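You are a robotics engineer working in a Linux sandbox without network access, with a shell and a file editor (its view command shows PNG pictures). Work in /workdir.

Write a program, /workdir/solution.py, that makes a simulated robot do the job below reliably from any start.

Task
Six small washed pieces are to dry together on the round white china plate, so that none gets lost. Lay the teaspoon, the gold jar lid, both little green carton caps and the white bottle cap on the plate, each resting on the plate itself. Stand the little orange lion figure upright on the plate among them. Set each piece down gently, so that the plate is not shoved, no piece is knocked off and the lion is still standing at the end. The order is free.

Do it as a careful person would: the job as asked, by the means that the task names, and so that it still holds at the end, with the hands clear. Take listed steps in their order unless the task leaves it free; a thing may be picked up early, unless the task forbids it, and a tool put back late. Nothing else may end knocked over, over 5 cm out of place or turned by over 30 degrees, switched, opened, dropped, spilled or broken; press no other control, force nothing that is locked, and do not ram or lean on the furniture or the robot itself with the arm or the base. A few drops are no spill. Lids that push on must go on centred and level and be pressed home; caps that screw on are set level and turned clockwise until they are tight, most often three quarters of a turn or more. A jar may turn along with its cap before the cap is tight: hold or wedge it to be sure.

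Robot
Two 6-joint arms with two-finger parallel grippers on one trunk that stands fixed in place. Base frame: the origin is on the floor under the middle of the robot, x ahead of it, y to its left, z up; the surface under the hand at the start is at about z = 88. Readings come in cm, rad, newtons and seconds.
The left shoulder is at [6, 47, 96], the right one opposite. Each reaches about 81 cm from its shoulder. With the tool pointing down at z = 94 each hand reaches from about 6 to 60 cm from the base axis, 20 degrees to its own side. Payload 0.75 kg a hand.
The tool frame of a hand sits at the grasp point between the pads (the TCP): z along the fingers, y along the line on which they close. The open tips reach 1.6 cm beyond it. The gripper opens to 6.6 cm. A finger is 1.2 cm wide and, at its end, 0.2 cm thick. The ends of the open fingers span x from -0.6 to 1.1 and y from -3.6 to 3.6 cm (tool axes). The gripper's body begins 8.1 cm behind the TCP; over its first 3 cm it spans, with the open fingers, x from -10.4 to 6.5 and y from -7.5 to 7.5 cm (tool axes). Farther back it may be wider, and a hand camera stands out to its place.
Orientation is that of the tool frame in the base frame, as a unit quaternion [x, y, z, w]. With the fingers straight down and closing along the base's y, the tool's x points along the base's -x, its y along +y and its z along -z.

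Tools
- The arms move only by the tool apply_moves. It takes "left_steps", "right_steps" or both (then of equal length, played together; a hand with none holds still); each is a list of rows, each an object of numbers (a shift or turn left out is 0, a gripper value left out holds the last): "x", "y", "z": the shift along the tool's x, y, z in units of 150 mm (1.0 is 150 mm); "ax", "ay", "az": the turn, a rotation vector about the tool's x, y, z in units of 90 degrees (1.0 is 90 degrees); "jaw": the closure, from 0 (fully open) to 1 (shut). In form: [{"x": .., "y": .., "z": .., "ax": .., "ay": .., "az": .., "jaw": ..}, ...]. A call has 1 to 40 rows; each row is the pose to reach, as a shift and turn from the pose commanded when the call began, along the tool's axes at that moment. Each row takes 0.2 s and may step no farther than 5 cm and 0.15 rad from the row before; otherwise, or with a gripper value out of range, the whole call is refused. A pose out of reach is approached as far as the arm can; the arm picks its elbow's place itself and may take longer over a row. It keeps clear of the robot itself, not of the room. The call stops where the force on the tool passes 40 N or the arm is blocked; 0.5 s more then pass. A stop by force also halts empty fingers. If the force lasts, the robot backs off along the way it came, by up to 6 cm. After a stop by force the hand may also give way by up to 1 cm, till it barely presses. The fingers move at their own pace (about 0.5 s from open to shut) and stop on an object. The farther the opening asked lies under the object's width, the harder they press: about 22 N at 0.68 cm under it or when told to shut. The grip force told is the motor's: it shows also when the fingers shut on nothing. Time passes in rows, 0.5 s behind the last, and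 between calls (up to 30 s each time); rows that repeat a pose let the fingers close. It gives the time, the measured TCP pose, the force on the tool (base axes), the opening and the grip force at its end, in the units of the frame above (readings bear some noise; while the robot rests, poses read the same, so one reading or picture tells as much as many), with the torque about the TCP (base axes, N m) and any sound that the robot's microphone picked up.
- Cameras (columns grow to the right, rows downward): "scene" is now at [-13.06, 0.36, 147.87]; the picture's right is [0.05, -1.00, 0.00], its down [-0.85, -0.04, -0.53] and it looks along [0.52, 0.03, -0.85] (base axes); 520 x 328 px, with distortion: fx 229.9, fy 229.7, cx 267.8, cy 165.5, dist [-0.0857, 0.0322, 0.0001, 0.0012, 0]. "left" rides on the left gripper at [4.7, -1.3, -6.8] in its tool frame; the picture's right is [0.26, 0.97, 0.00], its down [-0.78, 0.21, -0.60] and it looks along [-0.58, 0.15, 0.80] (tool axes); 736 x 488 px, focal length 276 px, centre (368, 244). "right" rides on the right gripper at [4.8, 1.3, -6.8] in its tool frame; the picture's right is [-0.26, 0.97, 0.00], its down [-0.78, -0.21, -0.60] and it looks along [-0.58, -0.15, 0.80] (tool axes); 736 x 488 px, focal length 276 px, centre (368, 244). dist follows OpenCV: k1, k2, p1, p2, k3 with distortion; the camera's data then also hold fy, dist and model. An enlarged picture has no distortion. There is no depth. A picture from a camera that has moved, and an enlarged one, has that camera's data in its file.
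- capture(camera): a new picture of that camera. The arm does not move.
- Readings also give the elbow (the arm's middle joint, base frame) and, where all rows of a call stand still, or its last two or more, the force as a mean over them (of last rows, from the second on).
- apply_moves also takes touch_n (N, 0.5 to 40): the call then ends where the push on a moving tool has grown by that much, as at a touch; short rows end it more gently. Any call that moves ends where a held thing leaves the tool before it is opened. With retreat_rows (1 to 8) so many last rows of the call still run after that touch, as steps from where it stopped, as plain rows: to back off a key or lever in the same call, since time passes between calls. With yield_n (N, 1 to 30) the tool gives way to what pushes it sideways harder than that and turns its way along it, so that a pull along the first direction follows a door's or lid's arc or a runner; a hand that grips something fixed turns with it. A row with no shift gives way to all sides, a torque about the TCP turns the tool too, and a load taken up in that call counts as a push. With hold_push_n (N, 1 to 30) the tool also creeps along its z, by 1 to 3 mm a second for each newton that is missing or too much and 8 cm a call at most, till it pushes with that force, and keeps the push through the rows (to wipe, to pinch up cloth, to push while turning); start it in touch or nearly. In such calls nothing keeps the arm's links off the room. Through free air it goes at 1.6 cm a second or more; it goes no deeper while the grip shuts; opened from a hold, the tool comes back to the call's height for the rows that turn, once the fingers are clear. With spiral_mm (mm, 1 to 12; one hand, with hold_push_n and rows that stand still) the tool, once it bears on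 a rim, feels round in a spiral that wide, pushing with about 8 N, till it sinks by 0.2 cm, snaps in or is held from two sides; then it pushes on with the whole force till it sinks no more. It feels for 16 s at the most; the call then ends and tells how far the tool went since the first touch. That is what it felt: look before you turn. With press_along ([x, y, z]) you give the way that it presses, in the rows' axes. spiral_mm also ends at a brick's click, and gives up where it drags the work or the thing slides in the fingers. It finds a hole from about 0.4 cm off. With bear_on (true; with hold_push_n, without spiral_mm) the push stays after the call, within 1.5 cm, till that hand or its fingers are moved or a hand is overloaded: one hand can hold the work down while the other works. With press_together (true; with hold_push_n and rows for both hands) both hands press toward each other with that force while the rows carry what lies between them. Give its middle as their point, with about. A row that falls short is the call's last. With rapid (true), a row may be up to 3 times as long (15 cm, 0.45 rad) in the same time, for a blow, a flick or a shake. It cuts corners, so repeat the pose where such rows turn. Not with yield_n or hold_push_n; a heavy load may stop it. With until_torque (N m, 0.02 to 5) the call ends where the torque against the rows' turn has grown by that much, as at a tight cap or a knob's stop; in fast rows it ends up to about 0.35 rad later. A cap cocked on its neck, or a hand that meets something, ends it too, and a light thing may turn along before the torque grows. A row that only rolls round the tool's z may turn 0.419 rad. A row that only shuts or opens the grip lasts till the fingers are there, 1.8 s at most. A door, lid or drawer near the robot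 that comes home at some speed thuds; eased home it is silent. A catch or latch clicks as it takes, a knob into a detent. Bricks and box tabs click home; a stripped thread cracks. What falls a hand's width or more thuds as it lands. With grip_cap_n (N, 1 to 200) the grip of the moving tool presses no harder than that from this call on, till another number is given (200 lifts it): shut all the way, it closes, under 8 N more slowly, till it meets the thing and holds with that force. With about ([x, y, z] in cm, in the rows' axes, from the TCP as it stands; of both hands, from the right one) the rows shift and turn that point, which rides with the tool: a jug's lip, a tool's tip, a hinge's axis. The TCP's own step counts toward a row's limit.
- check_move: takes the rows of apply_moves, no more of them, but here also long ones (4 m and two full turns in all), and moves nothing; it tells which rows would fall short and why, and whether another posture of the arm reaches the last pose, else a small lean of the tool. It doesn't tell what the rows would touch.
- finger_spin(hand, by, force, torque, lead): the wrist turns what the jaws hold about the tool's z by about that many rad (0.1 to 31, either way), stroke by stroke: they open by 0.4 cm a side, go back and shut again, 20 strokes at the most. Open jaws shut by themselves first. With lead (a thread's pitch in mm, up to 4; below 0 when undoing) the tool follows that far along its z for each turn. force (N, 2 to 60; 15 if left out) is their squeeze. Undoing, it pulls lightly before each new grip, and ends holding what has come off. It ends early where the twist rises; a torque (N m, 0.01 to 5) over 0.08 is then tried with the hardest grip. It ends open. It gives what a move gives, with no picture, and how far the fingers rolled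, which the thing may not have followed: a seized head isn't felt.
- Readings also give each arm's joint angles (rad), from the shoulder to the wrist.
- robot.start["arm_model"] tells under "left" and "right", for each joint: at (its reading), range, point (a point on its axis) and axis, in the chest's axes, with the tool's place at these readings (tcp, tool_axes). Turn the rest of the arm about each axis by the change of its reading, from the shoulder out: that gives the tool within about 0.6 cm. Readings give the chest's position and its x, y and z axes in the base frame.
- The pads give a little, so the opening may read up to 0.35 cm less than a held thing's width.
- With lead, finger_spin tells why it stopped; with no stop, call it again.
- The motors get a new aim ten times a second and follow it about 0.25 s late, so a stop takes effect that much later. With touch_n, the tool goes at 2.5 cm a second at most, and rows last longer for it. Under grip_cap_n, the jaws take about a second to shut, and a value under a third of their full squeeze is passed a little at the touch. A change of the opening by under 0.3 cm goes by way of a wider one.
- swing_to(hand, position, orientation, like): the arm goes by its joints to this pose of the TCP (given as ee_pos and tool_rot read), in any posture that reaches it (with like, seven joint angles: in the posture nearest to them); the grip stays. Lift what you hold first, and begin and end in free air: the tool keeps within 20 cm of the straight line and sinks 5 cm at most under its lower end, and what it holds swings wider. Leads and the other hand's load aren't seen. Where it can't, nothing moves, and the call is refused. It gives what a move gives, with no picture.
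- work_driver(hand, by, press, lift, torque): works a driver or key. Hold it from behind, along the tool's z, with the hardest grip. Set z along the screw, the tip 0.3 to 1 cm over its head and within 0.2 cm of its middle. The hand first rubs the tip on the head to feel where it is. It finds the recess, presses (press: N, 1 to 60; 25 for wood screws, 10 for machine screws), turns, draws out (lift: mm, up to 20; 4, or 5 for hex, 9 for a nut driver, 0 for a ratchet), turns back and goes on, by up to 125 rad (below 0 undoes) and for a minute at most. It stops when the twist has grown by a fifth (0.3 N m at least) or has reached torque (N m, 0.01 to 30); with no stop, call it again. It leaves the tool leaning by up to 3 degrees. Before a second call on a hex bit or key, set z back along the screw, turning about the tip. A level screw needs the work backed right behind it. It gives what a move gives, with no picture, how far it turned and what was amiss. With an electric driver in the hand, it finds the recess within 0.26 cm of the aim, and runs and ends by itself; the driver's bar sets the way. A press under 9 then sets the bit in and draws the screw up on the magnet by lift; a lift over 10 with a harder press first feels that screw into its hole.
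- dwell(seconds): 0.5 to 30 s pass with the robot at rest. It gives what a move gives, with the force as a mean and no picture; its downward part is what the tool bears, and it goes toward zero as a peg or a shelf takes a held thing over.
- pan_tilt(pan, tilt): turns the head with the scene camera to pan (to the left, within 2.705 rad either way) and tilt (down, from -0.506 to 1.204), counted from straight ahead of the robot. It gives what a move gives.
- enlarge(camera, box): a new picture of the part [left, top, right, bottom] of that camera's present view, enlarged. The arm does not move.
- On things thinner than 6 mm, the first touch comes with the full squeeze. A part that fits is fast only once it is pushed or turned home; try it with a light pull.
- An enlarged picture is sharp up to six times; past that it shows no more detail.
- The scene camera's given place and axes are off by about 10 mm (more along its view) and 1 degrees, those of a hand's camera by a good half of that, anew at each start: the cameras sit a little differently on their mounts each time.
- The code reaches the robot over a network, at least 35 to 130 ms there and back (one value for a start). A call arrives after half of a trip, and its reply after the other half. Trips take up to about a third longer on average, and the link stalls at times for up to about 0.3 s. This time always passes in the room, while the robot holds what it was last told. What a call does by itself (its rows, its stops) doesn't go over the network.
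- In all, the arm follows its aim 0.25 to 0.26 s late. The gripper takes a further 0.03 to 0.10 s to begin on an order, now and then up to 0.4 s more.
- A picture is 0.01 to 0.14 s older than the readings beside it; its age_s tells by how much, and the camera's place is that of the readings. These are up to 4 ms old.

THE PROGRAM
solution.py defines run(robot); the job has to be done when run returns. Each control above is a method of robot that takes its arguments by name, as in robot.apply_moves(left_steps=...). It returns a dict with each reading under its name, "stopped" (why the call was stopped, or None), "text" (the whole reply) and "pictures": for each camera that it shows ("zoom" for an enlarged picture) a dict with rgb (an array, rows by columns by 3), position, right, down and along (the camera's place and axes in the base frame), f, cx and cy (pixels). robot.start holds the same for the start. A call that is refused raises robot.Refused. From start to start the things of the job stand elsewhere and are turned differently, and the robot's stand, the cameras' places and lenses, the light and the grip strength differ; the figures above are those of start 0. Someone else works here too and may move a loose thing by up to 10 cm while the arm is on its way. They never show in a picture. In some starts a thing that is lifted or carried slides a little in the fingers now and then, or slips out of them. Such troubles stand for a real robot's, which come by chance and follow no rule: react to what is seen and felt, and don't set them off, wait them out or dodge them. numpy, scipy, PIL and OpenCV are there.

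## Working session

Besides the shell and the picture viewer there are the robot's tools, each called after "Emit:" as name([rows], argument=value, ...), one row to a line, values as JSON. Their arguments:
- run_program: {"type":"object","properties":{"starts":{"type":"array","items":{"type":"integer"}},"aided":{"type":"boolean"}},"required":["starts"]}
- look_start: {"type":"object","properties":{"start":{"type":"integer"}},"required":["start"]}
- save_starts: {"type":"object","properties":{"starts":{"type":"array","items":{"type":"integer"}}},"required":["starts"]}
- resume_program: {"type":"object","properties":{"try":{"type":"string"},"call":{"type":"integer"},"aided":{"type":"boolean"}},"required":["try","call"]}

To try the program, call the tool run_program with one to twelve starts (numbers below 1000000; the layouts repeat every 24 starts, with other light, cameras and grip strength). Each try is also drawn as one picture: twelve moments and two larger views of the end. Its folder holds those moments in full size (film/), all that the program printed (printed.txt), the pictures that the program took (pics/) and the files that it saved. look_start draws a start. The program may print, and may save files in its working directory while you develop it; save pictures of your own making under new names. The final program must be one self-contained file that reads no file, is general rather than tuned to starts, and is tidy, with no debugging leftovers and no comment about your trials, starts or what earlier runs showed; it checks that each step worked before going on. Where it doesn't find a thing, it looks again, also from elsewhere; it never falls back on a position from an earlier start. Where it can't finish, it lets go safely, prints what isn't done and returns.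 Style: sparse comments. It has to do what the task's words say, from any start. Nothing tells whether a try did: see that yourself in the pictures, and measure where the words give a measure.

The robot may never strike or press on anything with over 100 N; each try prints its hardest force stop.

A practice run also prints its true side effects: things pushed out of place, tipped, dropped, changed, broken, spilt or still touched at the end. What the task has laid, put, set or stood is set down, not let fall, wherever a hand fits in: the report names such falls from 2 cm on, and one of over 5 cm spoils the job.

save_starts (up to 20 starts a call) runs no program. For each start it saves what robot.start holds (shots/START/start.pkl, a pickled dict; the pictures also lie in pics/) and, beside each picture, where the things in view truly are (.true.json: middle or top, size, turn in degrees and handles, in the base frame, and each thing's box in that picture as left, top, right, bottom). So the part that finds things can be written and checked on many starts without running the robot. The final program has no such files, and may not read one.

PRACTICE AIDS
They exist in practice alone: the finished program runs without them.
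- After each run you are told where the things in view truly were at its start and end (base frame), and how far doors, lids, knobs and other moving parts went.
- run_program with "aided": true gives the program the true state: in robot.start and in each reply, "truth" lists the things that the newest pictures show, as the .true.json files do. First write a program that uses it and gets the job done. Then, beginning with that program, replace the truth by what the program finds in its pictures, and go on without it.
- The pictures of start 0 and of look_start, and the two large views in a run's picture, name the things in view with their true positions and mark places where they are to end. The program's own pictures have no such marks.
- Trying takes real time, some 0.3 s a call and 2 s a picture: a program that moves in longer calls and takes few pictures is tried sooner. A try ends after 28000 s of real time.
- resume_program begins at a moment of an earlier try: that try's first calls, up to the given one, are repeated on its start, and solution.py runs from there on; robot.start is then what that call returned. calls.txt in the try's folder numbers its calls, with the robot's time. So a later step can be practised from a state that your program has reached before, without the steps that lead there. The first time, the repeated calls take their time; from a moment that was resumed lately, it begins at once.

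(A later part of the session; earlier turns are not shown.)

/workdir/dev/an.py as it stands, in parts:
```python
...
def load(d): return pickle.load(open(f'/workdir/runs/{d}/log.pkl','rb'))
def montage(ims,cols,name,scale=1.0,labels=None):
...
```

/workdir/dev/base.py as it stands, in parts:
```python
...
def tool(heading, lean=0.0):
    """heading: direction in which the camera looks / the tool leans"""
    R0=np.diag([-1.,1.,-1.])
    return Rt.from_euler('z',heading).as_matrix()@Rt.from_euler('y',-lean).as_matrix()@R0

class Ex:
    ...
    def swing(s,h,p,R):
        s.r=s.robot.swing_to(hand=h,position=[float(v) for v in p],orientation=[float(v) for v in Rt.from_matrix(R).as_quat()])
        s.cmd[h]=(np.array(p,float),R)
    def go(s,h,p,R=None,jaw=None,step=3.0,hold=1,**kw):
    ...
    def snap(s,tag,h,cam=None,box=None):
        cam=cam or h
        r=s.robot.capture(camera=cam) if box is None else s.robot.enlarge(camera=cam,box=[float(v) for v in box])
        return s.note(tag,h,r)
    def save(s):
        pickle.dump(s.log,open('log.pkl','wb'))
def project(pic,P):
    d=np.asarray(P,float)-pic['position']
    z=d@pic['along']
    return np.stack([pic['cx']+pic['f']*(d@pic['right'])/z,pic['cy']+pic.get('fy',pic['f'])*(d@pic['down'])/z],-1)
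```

View /workdir/m1.png

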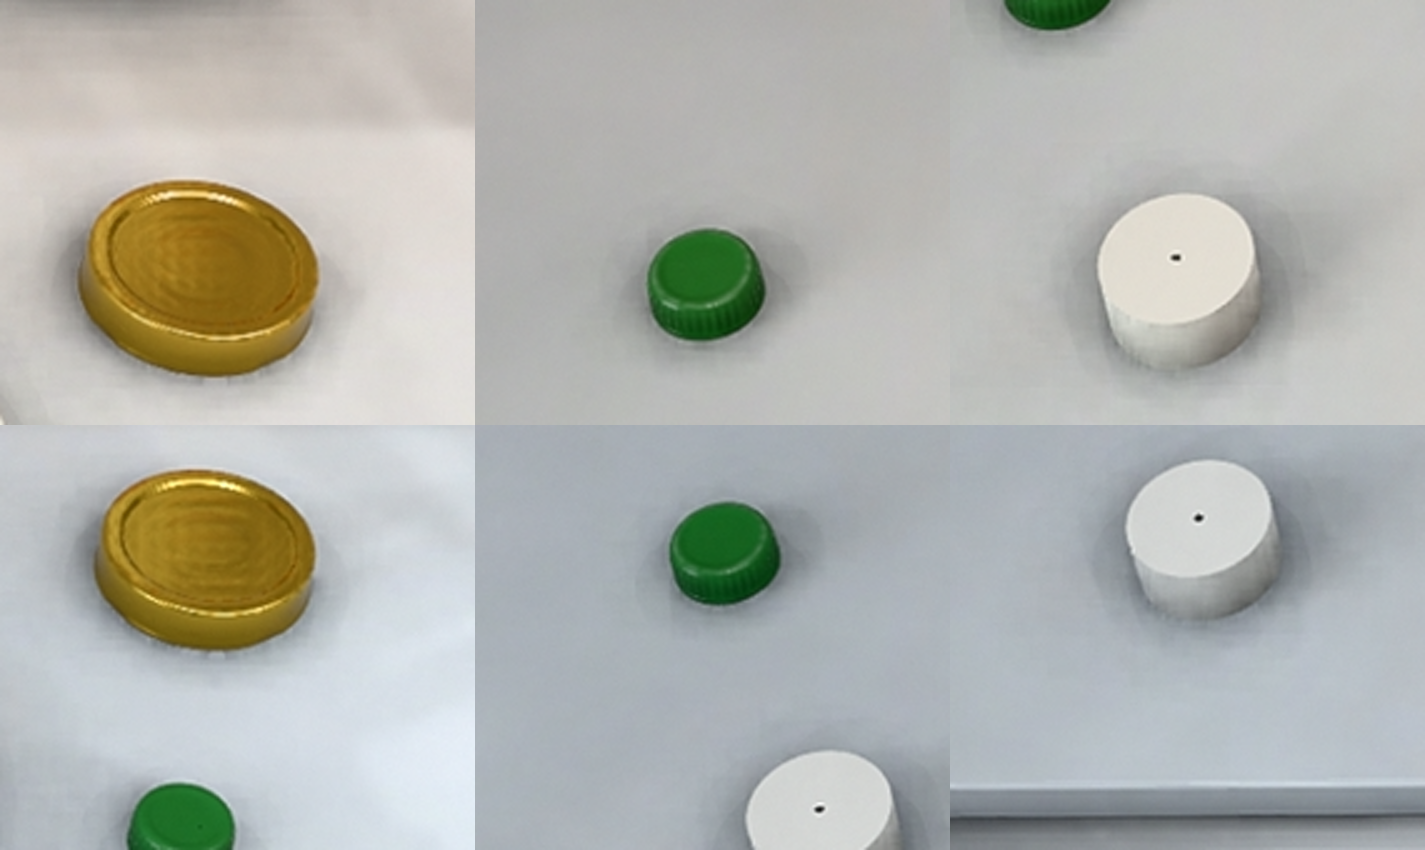

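```bash
cd /workdir; cat > dev/ex3.py <<'E'
def box_for(pic,pts,pad=0):
    uv=project(pic,np.array(pts,float)); c=(uv.min(0)+uv.max(0))/2; h=(uv.max(0)-uv.min(0))/2+pad
    H,W=pic['rgb'].shape[:2]
    w=max(h[0],h[1]*W/H); hh=w*H/W
    return [max(0,c[0]-w),max(0,c[1]-hh),min(W,c[0]+w),min(H,c[1]+hh)]
def run(robot):
    e=Ex(robot)
    robot.pan_tilt(pan=0.0,tilt=0.8)
    park={'left':([25,40,113],tool(-0.35)),'right':([25,-42,113],tool(0.25))}
    for h in park: e.swing(h,*park[h])
    sc=e.snap('scene','left','scene'); T=sc['truth']
    e.snap('over','left','scene',box_for(sc['pic'],[[30,45,88],[30,-42,88],[70,45,116],[70,-42,116],[20,0,88]]))
    for y in (29,0,-27):
        e.snap('tile','left','scene',box_for(sc['pic'],[[21,y-20,88],[21,y+20,88],[70,y-20,91],[70,y+20,91]]))
    get=lambda n:[t for t in T if t['name']==n]
    plate=np.array(get('side plate')[0]['centre'])
    lids=sorted(get('lid'),key=lambda t:(t['size'][0],t['centre'][1]))
    for h,sg in(('left',1),('right',-1)):
        sh=np.array([6,47.*sg])
        def rad(p): return math.atan2(p[1]-sh[1],p[0]-sh[0])
        def view(tag,aim,dh,lean,z,back,box=None):
            hd=rad(aim)+dh
            p=np.r_[aim[:2]-back*np.array([math.cos(hd),math.sin(hd)]),z]
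            R=tool(hd,lean); w=p-20*R[:,2]
            d=np.linalg.norm(w-np.r_[sh,96])
            if d>56: p[:2]-=(w[:2]-sh)/np.linalg.norm(w[:2]-sh)*(d-56)*1.2
            e.go(h,p,R,hold=2); x=e.snap(tag,h)
            if box is not None:
                u,v=project(x['pic'],box[0]); e.snap(tag+' zoom',h,h,[max(0,u-box[1]),max(0,v-box[1]*.663),min(736,u+box[1]),min(488,v+box[1]*.663)])
        g=np.array(lids[1 if sg>0 else 0]['centre']); mid=(g+plate)/2
        for aim,dh,ln,z,b in((g,0,0,107,2),(mid,.9*sg,0,104,3),(mid,-.9*sg,0,104,3),(mid,-1.1*sg,.5,102,9),(mid,0,.55,102,9),(plate,0,.55,98,5),(mid,1.1*sg,.5,102,9),(g,0,0,98,0)):
            view('pose',aim,dh,ln,z,b)
        if sg>0:
            c=np.array(get('washing-up liquid cap')[0]['centre'])
            for ln in (0,.5): view('pose',c,0,ln,96,1+2*ln)
            view('pose',g,0,.5,96,2)
            c=np.array(get('lion straw topper')[0]['centre']); e.go(h,e.cmd[h][0]+[0,0,3])
            for dh,ln in((0,0),(-1.3,.6),(0,.7),(1.3,.6)): view('lion',c,dh,ln,98,4*ln,(c,100))
        else:
            c=np.array(lids[2]['centre'])
            for ln in (0,.5): view('pose',c,0,ln,96,1+2*ln)
            c=np.array(get('teaspoon')[0]['centre']); e.go(h,e.cmd[h][0]+[0,0,3])
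            for dh,ln in((0,0),(-1.3,.6),(0,.7),(1.3,.6)): view('spoon',c,dh,ln,98,8*ln)
        e.go(h,e.cmd[h][0]+[0,0,6]); e.go(h,*park[h])
    e.save()
E
cat dev/base.py dev/ex3.py > solution.py
```

```text
(no output)
```

Emit:
run_program(starts=[7,9,12,19], aided=true)

```text
start 7: the program ran to its end; ended at 90 s after 76 calls; force stops 0; side effects: none; picture: runs/007_start7/film.png
truly, at the start (base frame, cm): teaspoon middle [33.9, -30.6, 88.7], turned 20.0 degrees; side plate middle [49.9, 0.7, 89.0], turned 14.0 degrees; lid middle [50.0, -22.0, 88.7], turned -90.0 degrees; lid middle [39.0, 16.0, 88.5], turned -90.0 degrees; lid middle [40.0, -20.0, 88.5], turned -90.0 degrees; washing-up liquid cap middle [30.0, 12.0, 88.9], turned -90.0 degrees; lion straw topper middle [38.6, 22.3, 90.0], turned 29.0 degrees; top linen unit drawer middle [42.1, 4.1, 77.2], slid to 0.0 (shut 0.0, open 38.5); spray bottle trigger middle [65.0, -18.3, 110.5], turned to -0.0 degrees (shut 0.0, open 20.0); spray bottle middle [65.0, -22.0, 101.5], turned -90.0 degrees; kitchen roll middle [65.0, 26.0, 99.5], turned -90.0 degrees; heater power button middle [45.4, -31.3, 144.0], slid to -0.0 (shut 0.0, open 0.4)
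truly, at the end (base frame, cm): teaspoon middle [33.9, -30.6, 88.7], turned 20.0 degrees; side plate middle [49.9, 0.7, 89.0], turned 14.0 degrees; lid middle [50.0, -22.0, 88.7], turned -90.0 degrees; lid middle [39.0, 16.0, 88.5], turned -90.0 degrees; lid middle [40.0, -20.0, 88.5], turned -90.0 degrees; washing-up liquid cap middle [30.0, 12.0, 88.9], turned -90.0 degrees; lion straw topper middle [38.6, 22.3, 90.0], turned 29.0 degrees; heater temperature dial middle [44.8, -46.5, 143.0], turned to 0.0 degrees (shut -45.0, open 45.0); kitchen roll middle [65.0, 26.0, 99.5], turned -90.0 degrees; pure water lever middle [64.0, -52.7, 93.0], turned to 0.0 degrees (shut 0.0, open 80.0)
truly, parts that move: top linen unit drawer slides from 0 (shut) to 385 (open) mm: 0 at the start, 0 to 0 on the way, 0 at the end; spray bottle trigger turns from 0 (shut) to 20 (open) degrees: -0 at the start, -0 to -0 on the way, -0 at the end; heater power button slides from 0 (shut) to 4 (open) mm: -0 at the start, -0 to -0 on the way, -0 at the end; heater temperature dial turns from -45 (shut) to 45 (open) degrees: 0 at the start, 0 to 0 on the way, 0 at the end; pure water lever turns from 0 (shut) to 80 (open) degrees: 0 at the start, 0 to 0 on the way, 0 at the end; second linen unit drawer slides from 0 (shut) to 385 (open) mm: 0 at the start, 0 to 0 on the way, 0 at the end; filtered water lever turns from 0 (shut) to 80 (open) degrees: 0 at the start, 0 to 0 on the way, 0 at the end

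start 9: the program ran to its end; ended at 92 s after 76 calls; force stops 0; side effects: none; picture: runs/007_start9/film.png
truly, at the start (base frame, cm): teaspoon middle [38.7, -20.8, 88.7], turned 158.0 degrees; side plate middle [40.7, 5.2, 89.0], turned 99.0 degrees; lid middle [50.0, -12.0, 88.7], turned -90.0 degrees; lid middle [39.0, 26.0, 88.5], turned -90.0 degrees; lid middle [40.0, -10.0, 88.5], turned -90.0 degrees; washing-up liquid cap middle [30.0, 22.0, 88.9], turned -90.0 degrees; lion straw topper middle [37.3, 34.7, 90.0], turned -29.0 degrees; kitchen roll middle [65.0, 36.0, 99.5], turned -90.0 degrees; top linen unit drawer middle [42.1, 14.1, 77.2], slid to 0.0 (shut 0.0, open 38.5); spray bottle trigger middle [65.0, -8.3, 110.5], turned to -0.0 degrees (shut 0.0, open 20.0); spray bottle middle [65.0, -12.0, 101.5], turned -90.0 degrees
truly, at the end (base frame, cm): teaspoon middle [38.7, -20.8, 88.7], turned 158.0 degrees; side plate middle [40.7, 5.2, 89.0], turned 99.0 degrees; lid middle [50.0, -12.0, 88.7], turned -90.0 degrees; lid middle [39.0, 26.0, 88.5], turned -90.0 degrees; lid middle [40.0, -10.0, 88.5], turned -90.0 degrees; washing-up liquid cap middle [30.0, 22.0, 88.9], turned -90.0 degrees; lion straw topper middle [37.3, 34.7, 90.0], turned -29.0 degrees; kitchen roll middle [65.0, 36.0, 99.5], turned -90.0 degrees; pure water lever middle [64.0, -42.8, 93.0], turned to 0.0 degrees (shut 0.0, open 80.0); pink hand towel middle [26.5, -58.5, 72.3], its own corners [[24.6, -48.9, 59.8], [25.4, -68.4, 59.8], [27.6, -67.9, 65.1], [27.7, -48.6, 65.2]], 8% lying open; filtered water lever middle [64.0, -50.4, 93.0], turned to 0.0 degrees (shut 0.0, open 80.0); tap spout middle [58.4, -70.9, 116.5], turned to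 0.0 degrees (shut -35.0, open 75.0)
truly, parts that move: top linen unit drawer slides from 0 (shut) to 385 (open) mm: 0 at the start, 0 to 0 on the way, 0 at the end; spray bottle trigger turns from 0 (shut) to 20 (open) degrees: -0 at the start, -0 to -0 on the way, -0 at the end; tap spout turns from -35 (shut) to 75 (open) degrees: 0 at the start, 0 to 0 on the way, 0 at the end; filtered water lever turns from 0 (shut) to 80 (open) degrees: 0 at the start, 0 to 0 on the way, 0 at the end; pure water lever turns from 0 (shut) to 80 (open) degrees: 0 at the start, 0 to 0 on the way, 0 at the end; second linen unit drawer slides from 0 (shut) to 385 (open) mm: 0 at the start, 0 to 0 on the way, 0 at the end

start 12: the program ran to its end; ended at 93 s after 76 calls; force stops 0; side effects: none; picture: runs/007_start12/film.png
truly, at the start (base frame, cm): teaspoon middle [32.9, -24.9, 88.7], turned 53.0 degrees; side plate middle [46.9, 0.5, 89.0], turned -5.0 degrees; lid middle [50.0, -17.0, 88.7], turned -90.0 degrees; lid middle [39.0, 21.0, 88.5], turned -90.0 degrees; lid middle [40.0, -15.0, 88.5], turned -90.0 degrees; washing-up liquid cap middle [30.0, 17.0, 88.9], turned -90.0 degrees; lion straw topper middle [38.0, 27.0, 90.0], turned -85.0 degrees; top linen unit drawer middle [42.1, 9.1, 77.2], slid to 0.0 (shut 0.0, open 38.5); spray bottle trigger middle [65.0, -13.3, 110.5], turned to -0.0 degrees (shut 0.0, open 20.0); spray bottle middle [65.0, -17.0, 101.5], turned -90.0 degrees; kitchen roll middle [65.0, 31.0, 99.5], turned -90.0 degrees
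truly, at the end (base frame, cm): teaspoon middle [32.9, -24.9, 88.7], turned 53.0 degrees; side plate middle [46.9, 0.5, 89.0], turned -5.0 degrees; lid middle [50.0, -17.0, 88.7], turned -90.0 degrees; lid middle [39.0, 21.0, 88.5], turned -90.0 degrees; lid middle [40.0, -15.0, 88.5], turned -90.0 degrees; washing-up liquid cap middle [30.0, 17.0, 88.9], turned -90.0 degrees; lion straw topper middle [38.0, 27.0, 90.0], turned -85.0 degrees; kitchen roll middle [65.0, 31.0, 99.5], turned -90.0 degrees; pure water lever middle [64.0, -47.8, 93.0], turned to 0.0 degrees (shut 0.0, open 80.0)
truly, parts that move: top linen unit drawer slides from 0 (shut) to 385 (open) mm: 0 at the start, 0 to 0 on the way, 0 at the end; spray bottle trigger turns from 0 (shut) to 20 (open) degrees: -0 at the start, -0 to -0 on the way, -0 at the end; pure water lever turns from 0 (shut) to 80 (open) degrees: 0 at the start, 0 to 0 on the way, 0 at the end; second linen unit drawer slides from 0 (shut) to 385 (open) mm: 0 at the start, 0 to 0 on the way, 0 at the end; filtered water lever turns from 0 (shut) to 80 (open) degrees: 0 at the start, 0 to 0 on the way, 0 at the end

start 19: the program ran to its end; ended at 95 s after 76 calls; force stops 0; side effects: none; picture: runs/007_start19/film.png
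truly, at the start (base frame, cm): teaspoon middle [31.4, -26.5, 88.7], turned 42.0 degrees; side plate middle [45.0, 3.9, 89.0], turned 1.0 degrees; lid middle [50.0, -17.0, 88.7], turned -90.0 degrees; lid middle [39.0, 21.0, 88.5], turned -90.0 degrees; lid middle [40.0, -15.0, 88.5], turned -90.0 degrees; washing-up liquid cap middle [30.0, 17.0, 88.9], turned -90.0 degrees; lion straw topper middle [36.1, 26.1, 90.0], turned -108.0 degrees; spray bottle trigger middle [65.0, -13.3, 110.5], turned to -0.0 degrees (shut 0.0, open 20.0); spray bottle middle [65.0, -17.0, 101.5], turned -90.0 degrees; top linen unit drawer middle [42.1, 9.1, 77.2], slid to 0.0 (shut 0.0, open 38.5); kitchen roll middle [65.0, 31.0, 99.5], turned -90.0 degrees; heater plug middle [73.8, -22.7, 94.2], turned -90.0 degrees
truly, at the end (base frame, cm): teaspoon middle [31.4, -26.5, 88.7], turned 42.0 degrees; side plate middle [45.0, 3.9, 89.0], turned 1.0 degrees; lid middle [50.0, -17.0, 88.7], turned -90.0 degrees; lid middle [39.0, 21.0, 88.5], turned -90.0 degrees; lid middle [40.0, -15.0, 88.5], turned -90.0 degrees; washing-up liquid cap middle [30.0, 17.0, 88.9], turned -90.0 degrees; lion straw topper middle [36.1, 26.1, 90.0], turned -108.0 degrees; kitchen roll middle [65.0, 31.0, 99.5], turned -90.0 degrees; pure water lever middle [64.0, -47.7, 93.0], turned to 0.0 degrees (shut 0.0, open 80.0)
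truly, parts that move: spray bottle trigger turns from 0 (shut) to 20 (open) degrees: -0 at the start, -0 to -0 on the way, -0 at the end; top linen unit drawer slides from 0 (shut) to 385 (open) mm: 0 at the start, 0 to 0 on the way, 0 at the end; pure water lever turns from 0 (shut) to 80 (open) degrees: 0 at the start, 0 to 0 on the way, 0 at the end; second linen unit drawer slides from 0 (shut) to 385 (open) mm: 0 at the start, 0 to 0 on the way, 0 at the end; filtered water lever turns from 0 (shut) to 80 (open) degrees: 0 at the start, 0 to 0 on the way, 0 at the end
```

```bash
cd /workdir; python3 - <<'E'
import sys; sys.path.insert(0,'dev')
from an import *
ims=[]
for s in (7,9,12,19):
    L=load(f'007_start{s}')
    ims+=[e['pic']['rgb'][20:470,130:610] for e in L if e['tag']=='lion zoom']
montage(ims,4,'m1.png',0.7)
L=load('007_start9')
ims=[e['pic']['rgb'] for e in L if e['tag'] in('over','tile')]
ims+=[cv2.resize(e['pic']['rgb'],(520,345)) for e in L if e['tag']=='spoon']
montage(ims,4,'m2.png',0.75)
E
```

```text
(no output)
```

View /workdir/m1.png

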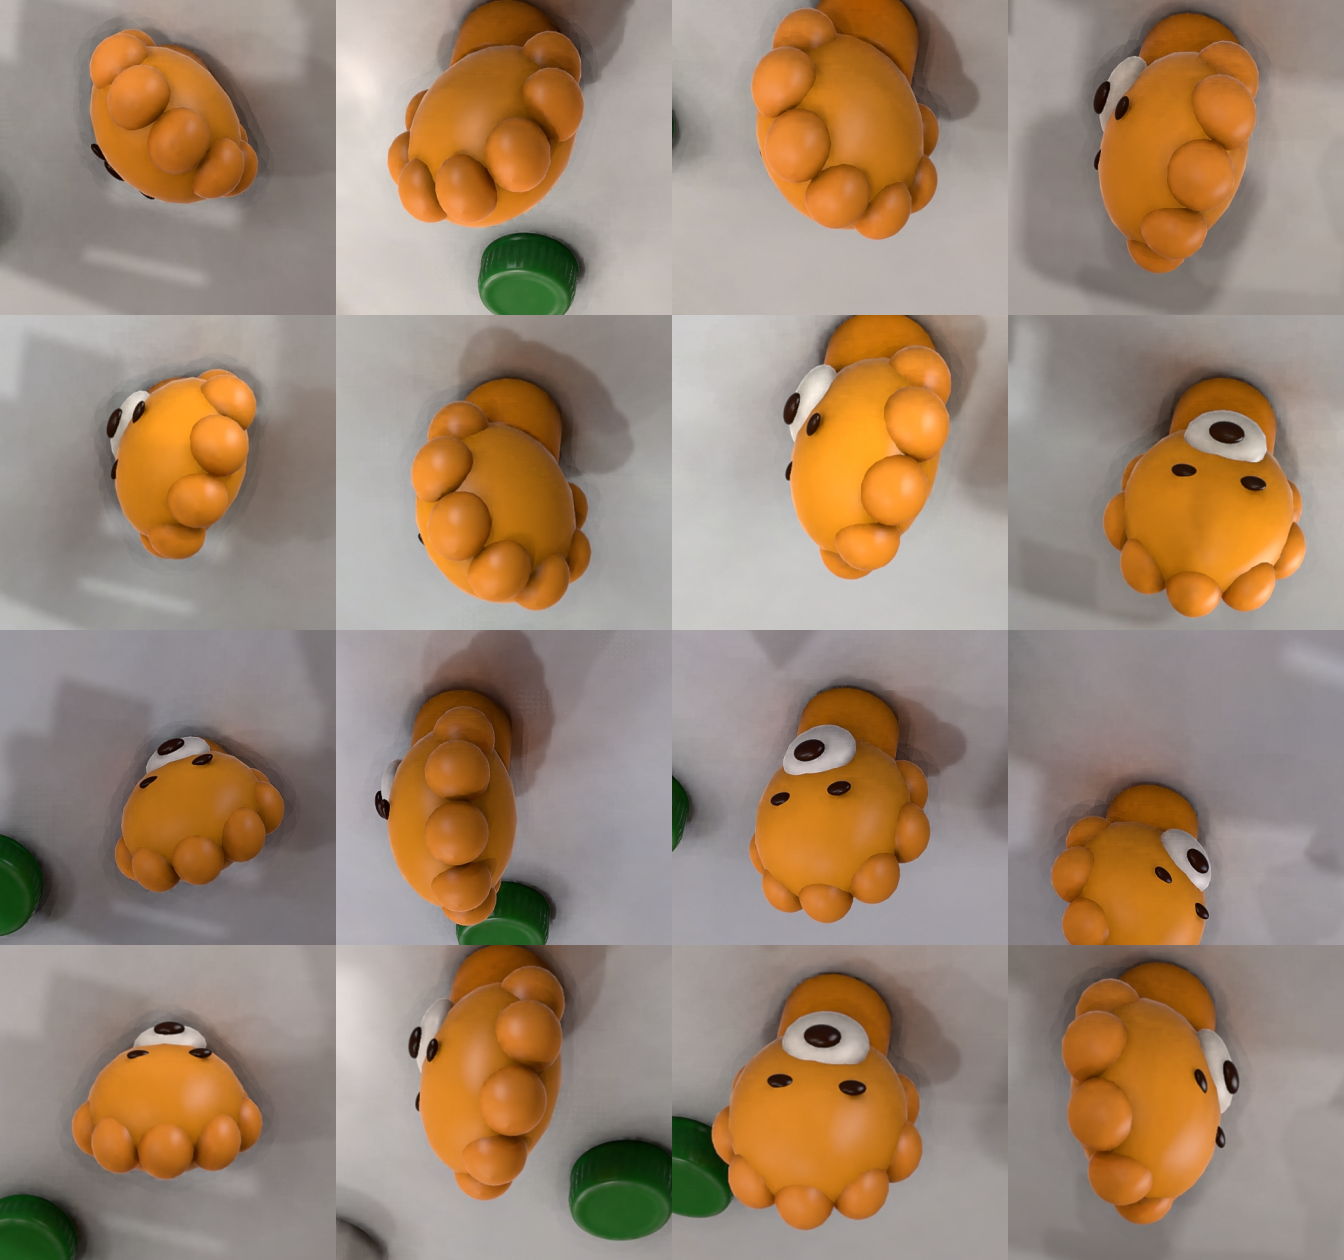

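View /workdir/m2.png

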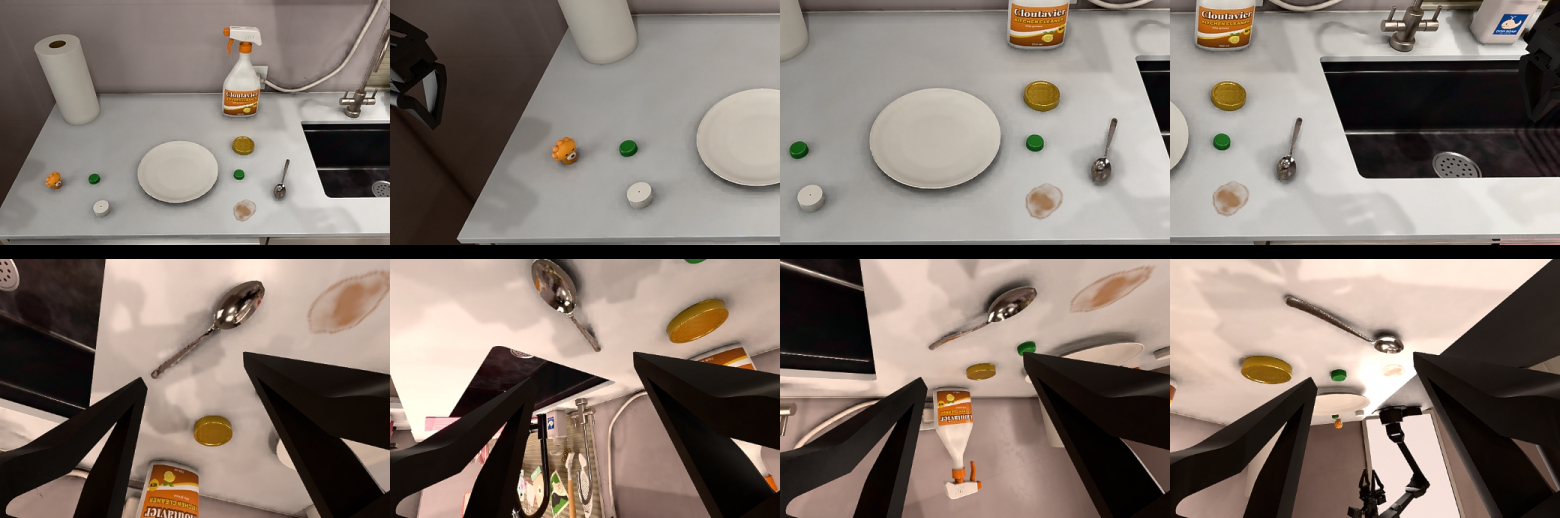

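```bash
cd /workdir; ls; ls dev runs; cat dev/base.py; cat dev/kin.py; cat dev/an.py
```

```text
dev
m1.png
m2.png
m_hand.png
m_scene.png
pics
runs
shots
show_truth.py
solution.py
start0
dev:
an.py
base.py
ex1.py
ex2.py
ex3.py
glob1.py
kin.py
pnp.py
pnp1.pkl

runs:
003_start13
004_start0
005_start0
005_start1
005_start2
006_start2
007_start12
007_start19
007_start7
007_start9
import numpy as np, pickle, time, math
from scipy.spatial.transform import Rotation as Rt

def tool(heading, lean=0.0):
    """heading: direction in which the camera looks / the tool leans"""
    R0=np.diag([-1.,1.,-1.])
    return Rt.from_euler('z',heading).as_matrix()@Rt.from_euler('y',-lean).as_matrix()@R0

class Ex:
    def __init__(s,robot):
        s.robot=robot; s.r=robot.start; s.log=[]
        s.cmd={h:s.pose(h) for h in('left','right')}
        s.jaw={'left':0,'right':0}
    def pose(s,h):
        return np.array(s.r[h+'_ee_pos']),Rt.from_quat(s.r[h+'_tool_rot']).as_matrix()
    def swing(s,h,p,R):
        s.r=s.robot.swing_to(hand=h,position=[float(v) for v in p],orientation=[float(v) for v in Rt.from_matrix(R).as_quat()])
        s.cmd[h]=(np.array(p,float),R)
    def go(s,h,p,R=None,jaw=None,step=3.0,hold=1,**kw):
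        p0,R0=s.cmd[h]; p=np.array(p,float); R=R0 if R is None else R
        d=R0.T@(p-p0); w=Rt.from_matrix(R0.T@R).as_rotvec()
        n=max(1,int(np.ceil(max(np.linalg.norm(d)/step,np.linalg.norm(w)/0.14))))
        rows=[]
        for i in list(range(1,n+1))+[n]*hold:
            a=d*i/n/15; b=w*i/n/(np.pi/2)
            row=dict(x=a[0],y=a[1],z=a[2],ax=b[0],ay=b[1],az=b[2])
            if jaw is not None: row['jaw']=jaw
            rows.append({k:float(v) for k,v in row.items()})
        s.r=s.robot.apply_moves(**{h+'_steps':rows},**kw)
        s.cmd[h]=(p,R)
        if s.r['stopped'] or 'short' in s.r['text']: print('STOP',s.r['stopped'],[l for l in s.r['text'].split('\n') if 'short' in l])
        return s.r
    def note(s,tag,h,r=None):
        e=dict(tag=tag,h=h,cmd=s.cmd[h],read={k:v for k,v in s.r.items() if k not in('pictures','truth')})
        if r is not None:
            e['pic']=list(r['pictures'].values())[0]; e['truth']=r.get('truth')
        s.log.append(e); return e
    def snap(s,tag,h,cam=None,box=None):
        cam=cam or h
        r=s.robot.capture(camera=cam) if box is None else s.robot.enlarge(camera=cam,box=[float(v) for v in box])
        return s.note(tag,h,r)
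    def save(s):
        pickle.dump(s.log,open('log.pkl','wb'))
def project(pic,P):
    d=np.asarray(P,float)-pic['position']
    z=d@pic['along']
    return np.stack([pic['cx']+pic['f']*(d@pic['right'])/z,pic['cy']+pic.get('fy',pic['f'])*(d@pic['down'])/z],-1)
import numpy as np,pickle
from scipy.spatial.transform import Rotation as Rt
J=[0,1,3,4,5,6]
class Kin:
    def __init__(s,m,chest=(0,0,96.)):
        s.q0=np.array(m['at'])[J]; s.pt=np.array(m['point'])[J]+chest; s.ax=np.array(m['axis'])[J]
        s.ax/=np.linalg.norm(s.ax,axis=1)[:,None]
        s.p=np.array(m['tcp'])+chest; s.R=Rt.from_matrix(np.array(m['tool_axes']).T).as_matrix()
    def fk(s,q,jac=False):
        R=np.eye(3); t=np.zeros(3); A=[];P=[]
        for a,p,d in zip(s.ax,s.pt,q-s.q0):
            A.append(R@a);P.append(R@p+t)
            Q=Rt.from_rotvec(a*d).as_matrix()
            t=t+R@(p-Q@p); R=R@Q
        p=R@s.p+t
        if jac:
            A=np.array(A);P=np.array(P)
            return p,R@s.R,np.vstack([np.cross(A,p-P).T,A.T]),A,P
        return p,R@s.R
    def ik(s,p,R,q):
        q=np.array(q,float)
        for _ in range(30):
            p0,R0,Jm,_,_=s.fk(q,True)
            e=np.r_[p-p0,Rt.from_matrix(R@R0.T).as_rotvec()]
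            dq=np.linalg.solve(Jm,e); q+=dq*min(1,0.3/np.abs(dq).max())
            if np.abs(dq).max()<1e-7: break
        return q
import pickle,numpy as np,cv2,glob,sys
from PIL import Image
from scipy.spatial.transform import Rotation as Rt
np.set_printoptions(precision=2,suppress=True,linewidth=200)
def load(d): return pickle.load(open(f'/workdir/runs/{d}/log.pkl','rb'))
def montage(ims,cols,name,scale=1.0,labels=None):
    ims=[cv2.resize(np.ascontiguousarray(i),None,fx=scale,fy=scale,interpolation=cv2.INTER_AREA) if scale!=1 else np.ascontiguousarray(i).copy() for i in ims]
    h=max(i.shape[0] for i in ims); w=max(i.shape[1] for i in ims)
    rows=-(-len(ims)//cols)
    W=np.zeros((h*rows,w*cols,3),np.uint8)
    for k,i in enumerate(ims):
        if i.ndim==2: i=np.dstack([i]*3)
        if labels: cv2.putText(i,str(labels[k]),(3,14),0,0.5,(255,0,255),1)
        W[h*(k//cols):h*(k//cols)+i.shape[0],w*(k%cols):w*(k%cols)+i.shape[1]]=i
    Image.fromarray(W).save('/workdir/'+name)
from scipy.optimize import least_squares
def model(t):
    c=np.array(t['centre']); a=np.linspace(0,2*np.pi,72,endpoint=False)
    ring=lambda r,z: np.stack([c[0]+r*np.cos(a),c[1]+r*np.sin(a),0*a+z],1)
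    z0,z1=t.get('foot_top_z',(0,0))
    if t['name']=='side plate': return np.vstack([ring(9.92,z1-0.08),ring(5,z0)])
    if t['name']=='lid' or t['name'].startswith('washing'):
        r=t['size'][0]/2
        return np.vstack([ring(r,z0),ring(r,z1-0.1),ring(r-0.1,z1)])
def camR(p): return np.stack([p['right'],p['down'],p['along']],1)
def pnp_boxes(e):
    p=e['pic']; C=np.array(p['position']); R=Rt.from_matrix(camR(p)).as_matrix()
    obs=[(model(t),np.array(t['box'],float)) for t in e['truth'] if 'box' in t and model(t) is not None]
    H,W=p['rgb'].shape[:2]
    def res(x):
        Rr=Rt.from_rotvec(x[:3]).as_matrix()@R; o=[]
        for M,b in obs:
            d=(M-C-x[3:])@Rr; uv=d[:,:2]/d[:,2:]*p['f']+[p['cx'],p['cy']]
            bb=np.r_[uv.min(0),uv.max(0)]
            ok=(b>0)&(b<[W,H,W,H])
            if not ok.all(): continue
            o+=list(bb-b)
        return np.array(o)
    if len(res(np.zeros(6)))<12: return None
    r=least_squares(res,np.zeros(6),loss='soft_l1')
    cov=np.linalg.inv(r.jac.T@r.jac)*0.16
    return Rt.from_rotvec(r.x[:3]).as_matrix(),C+r.x[3:],np.sqrt(np.mean(r.fun**2)),len(r.fun),np.sqrt(np.diag(cov))
```

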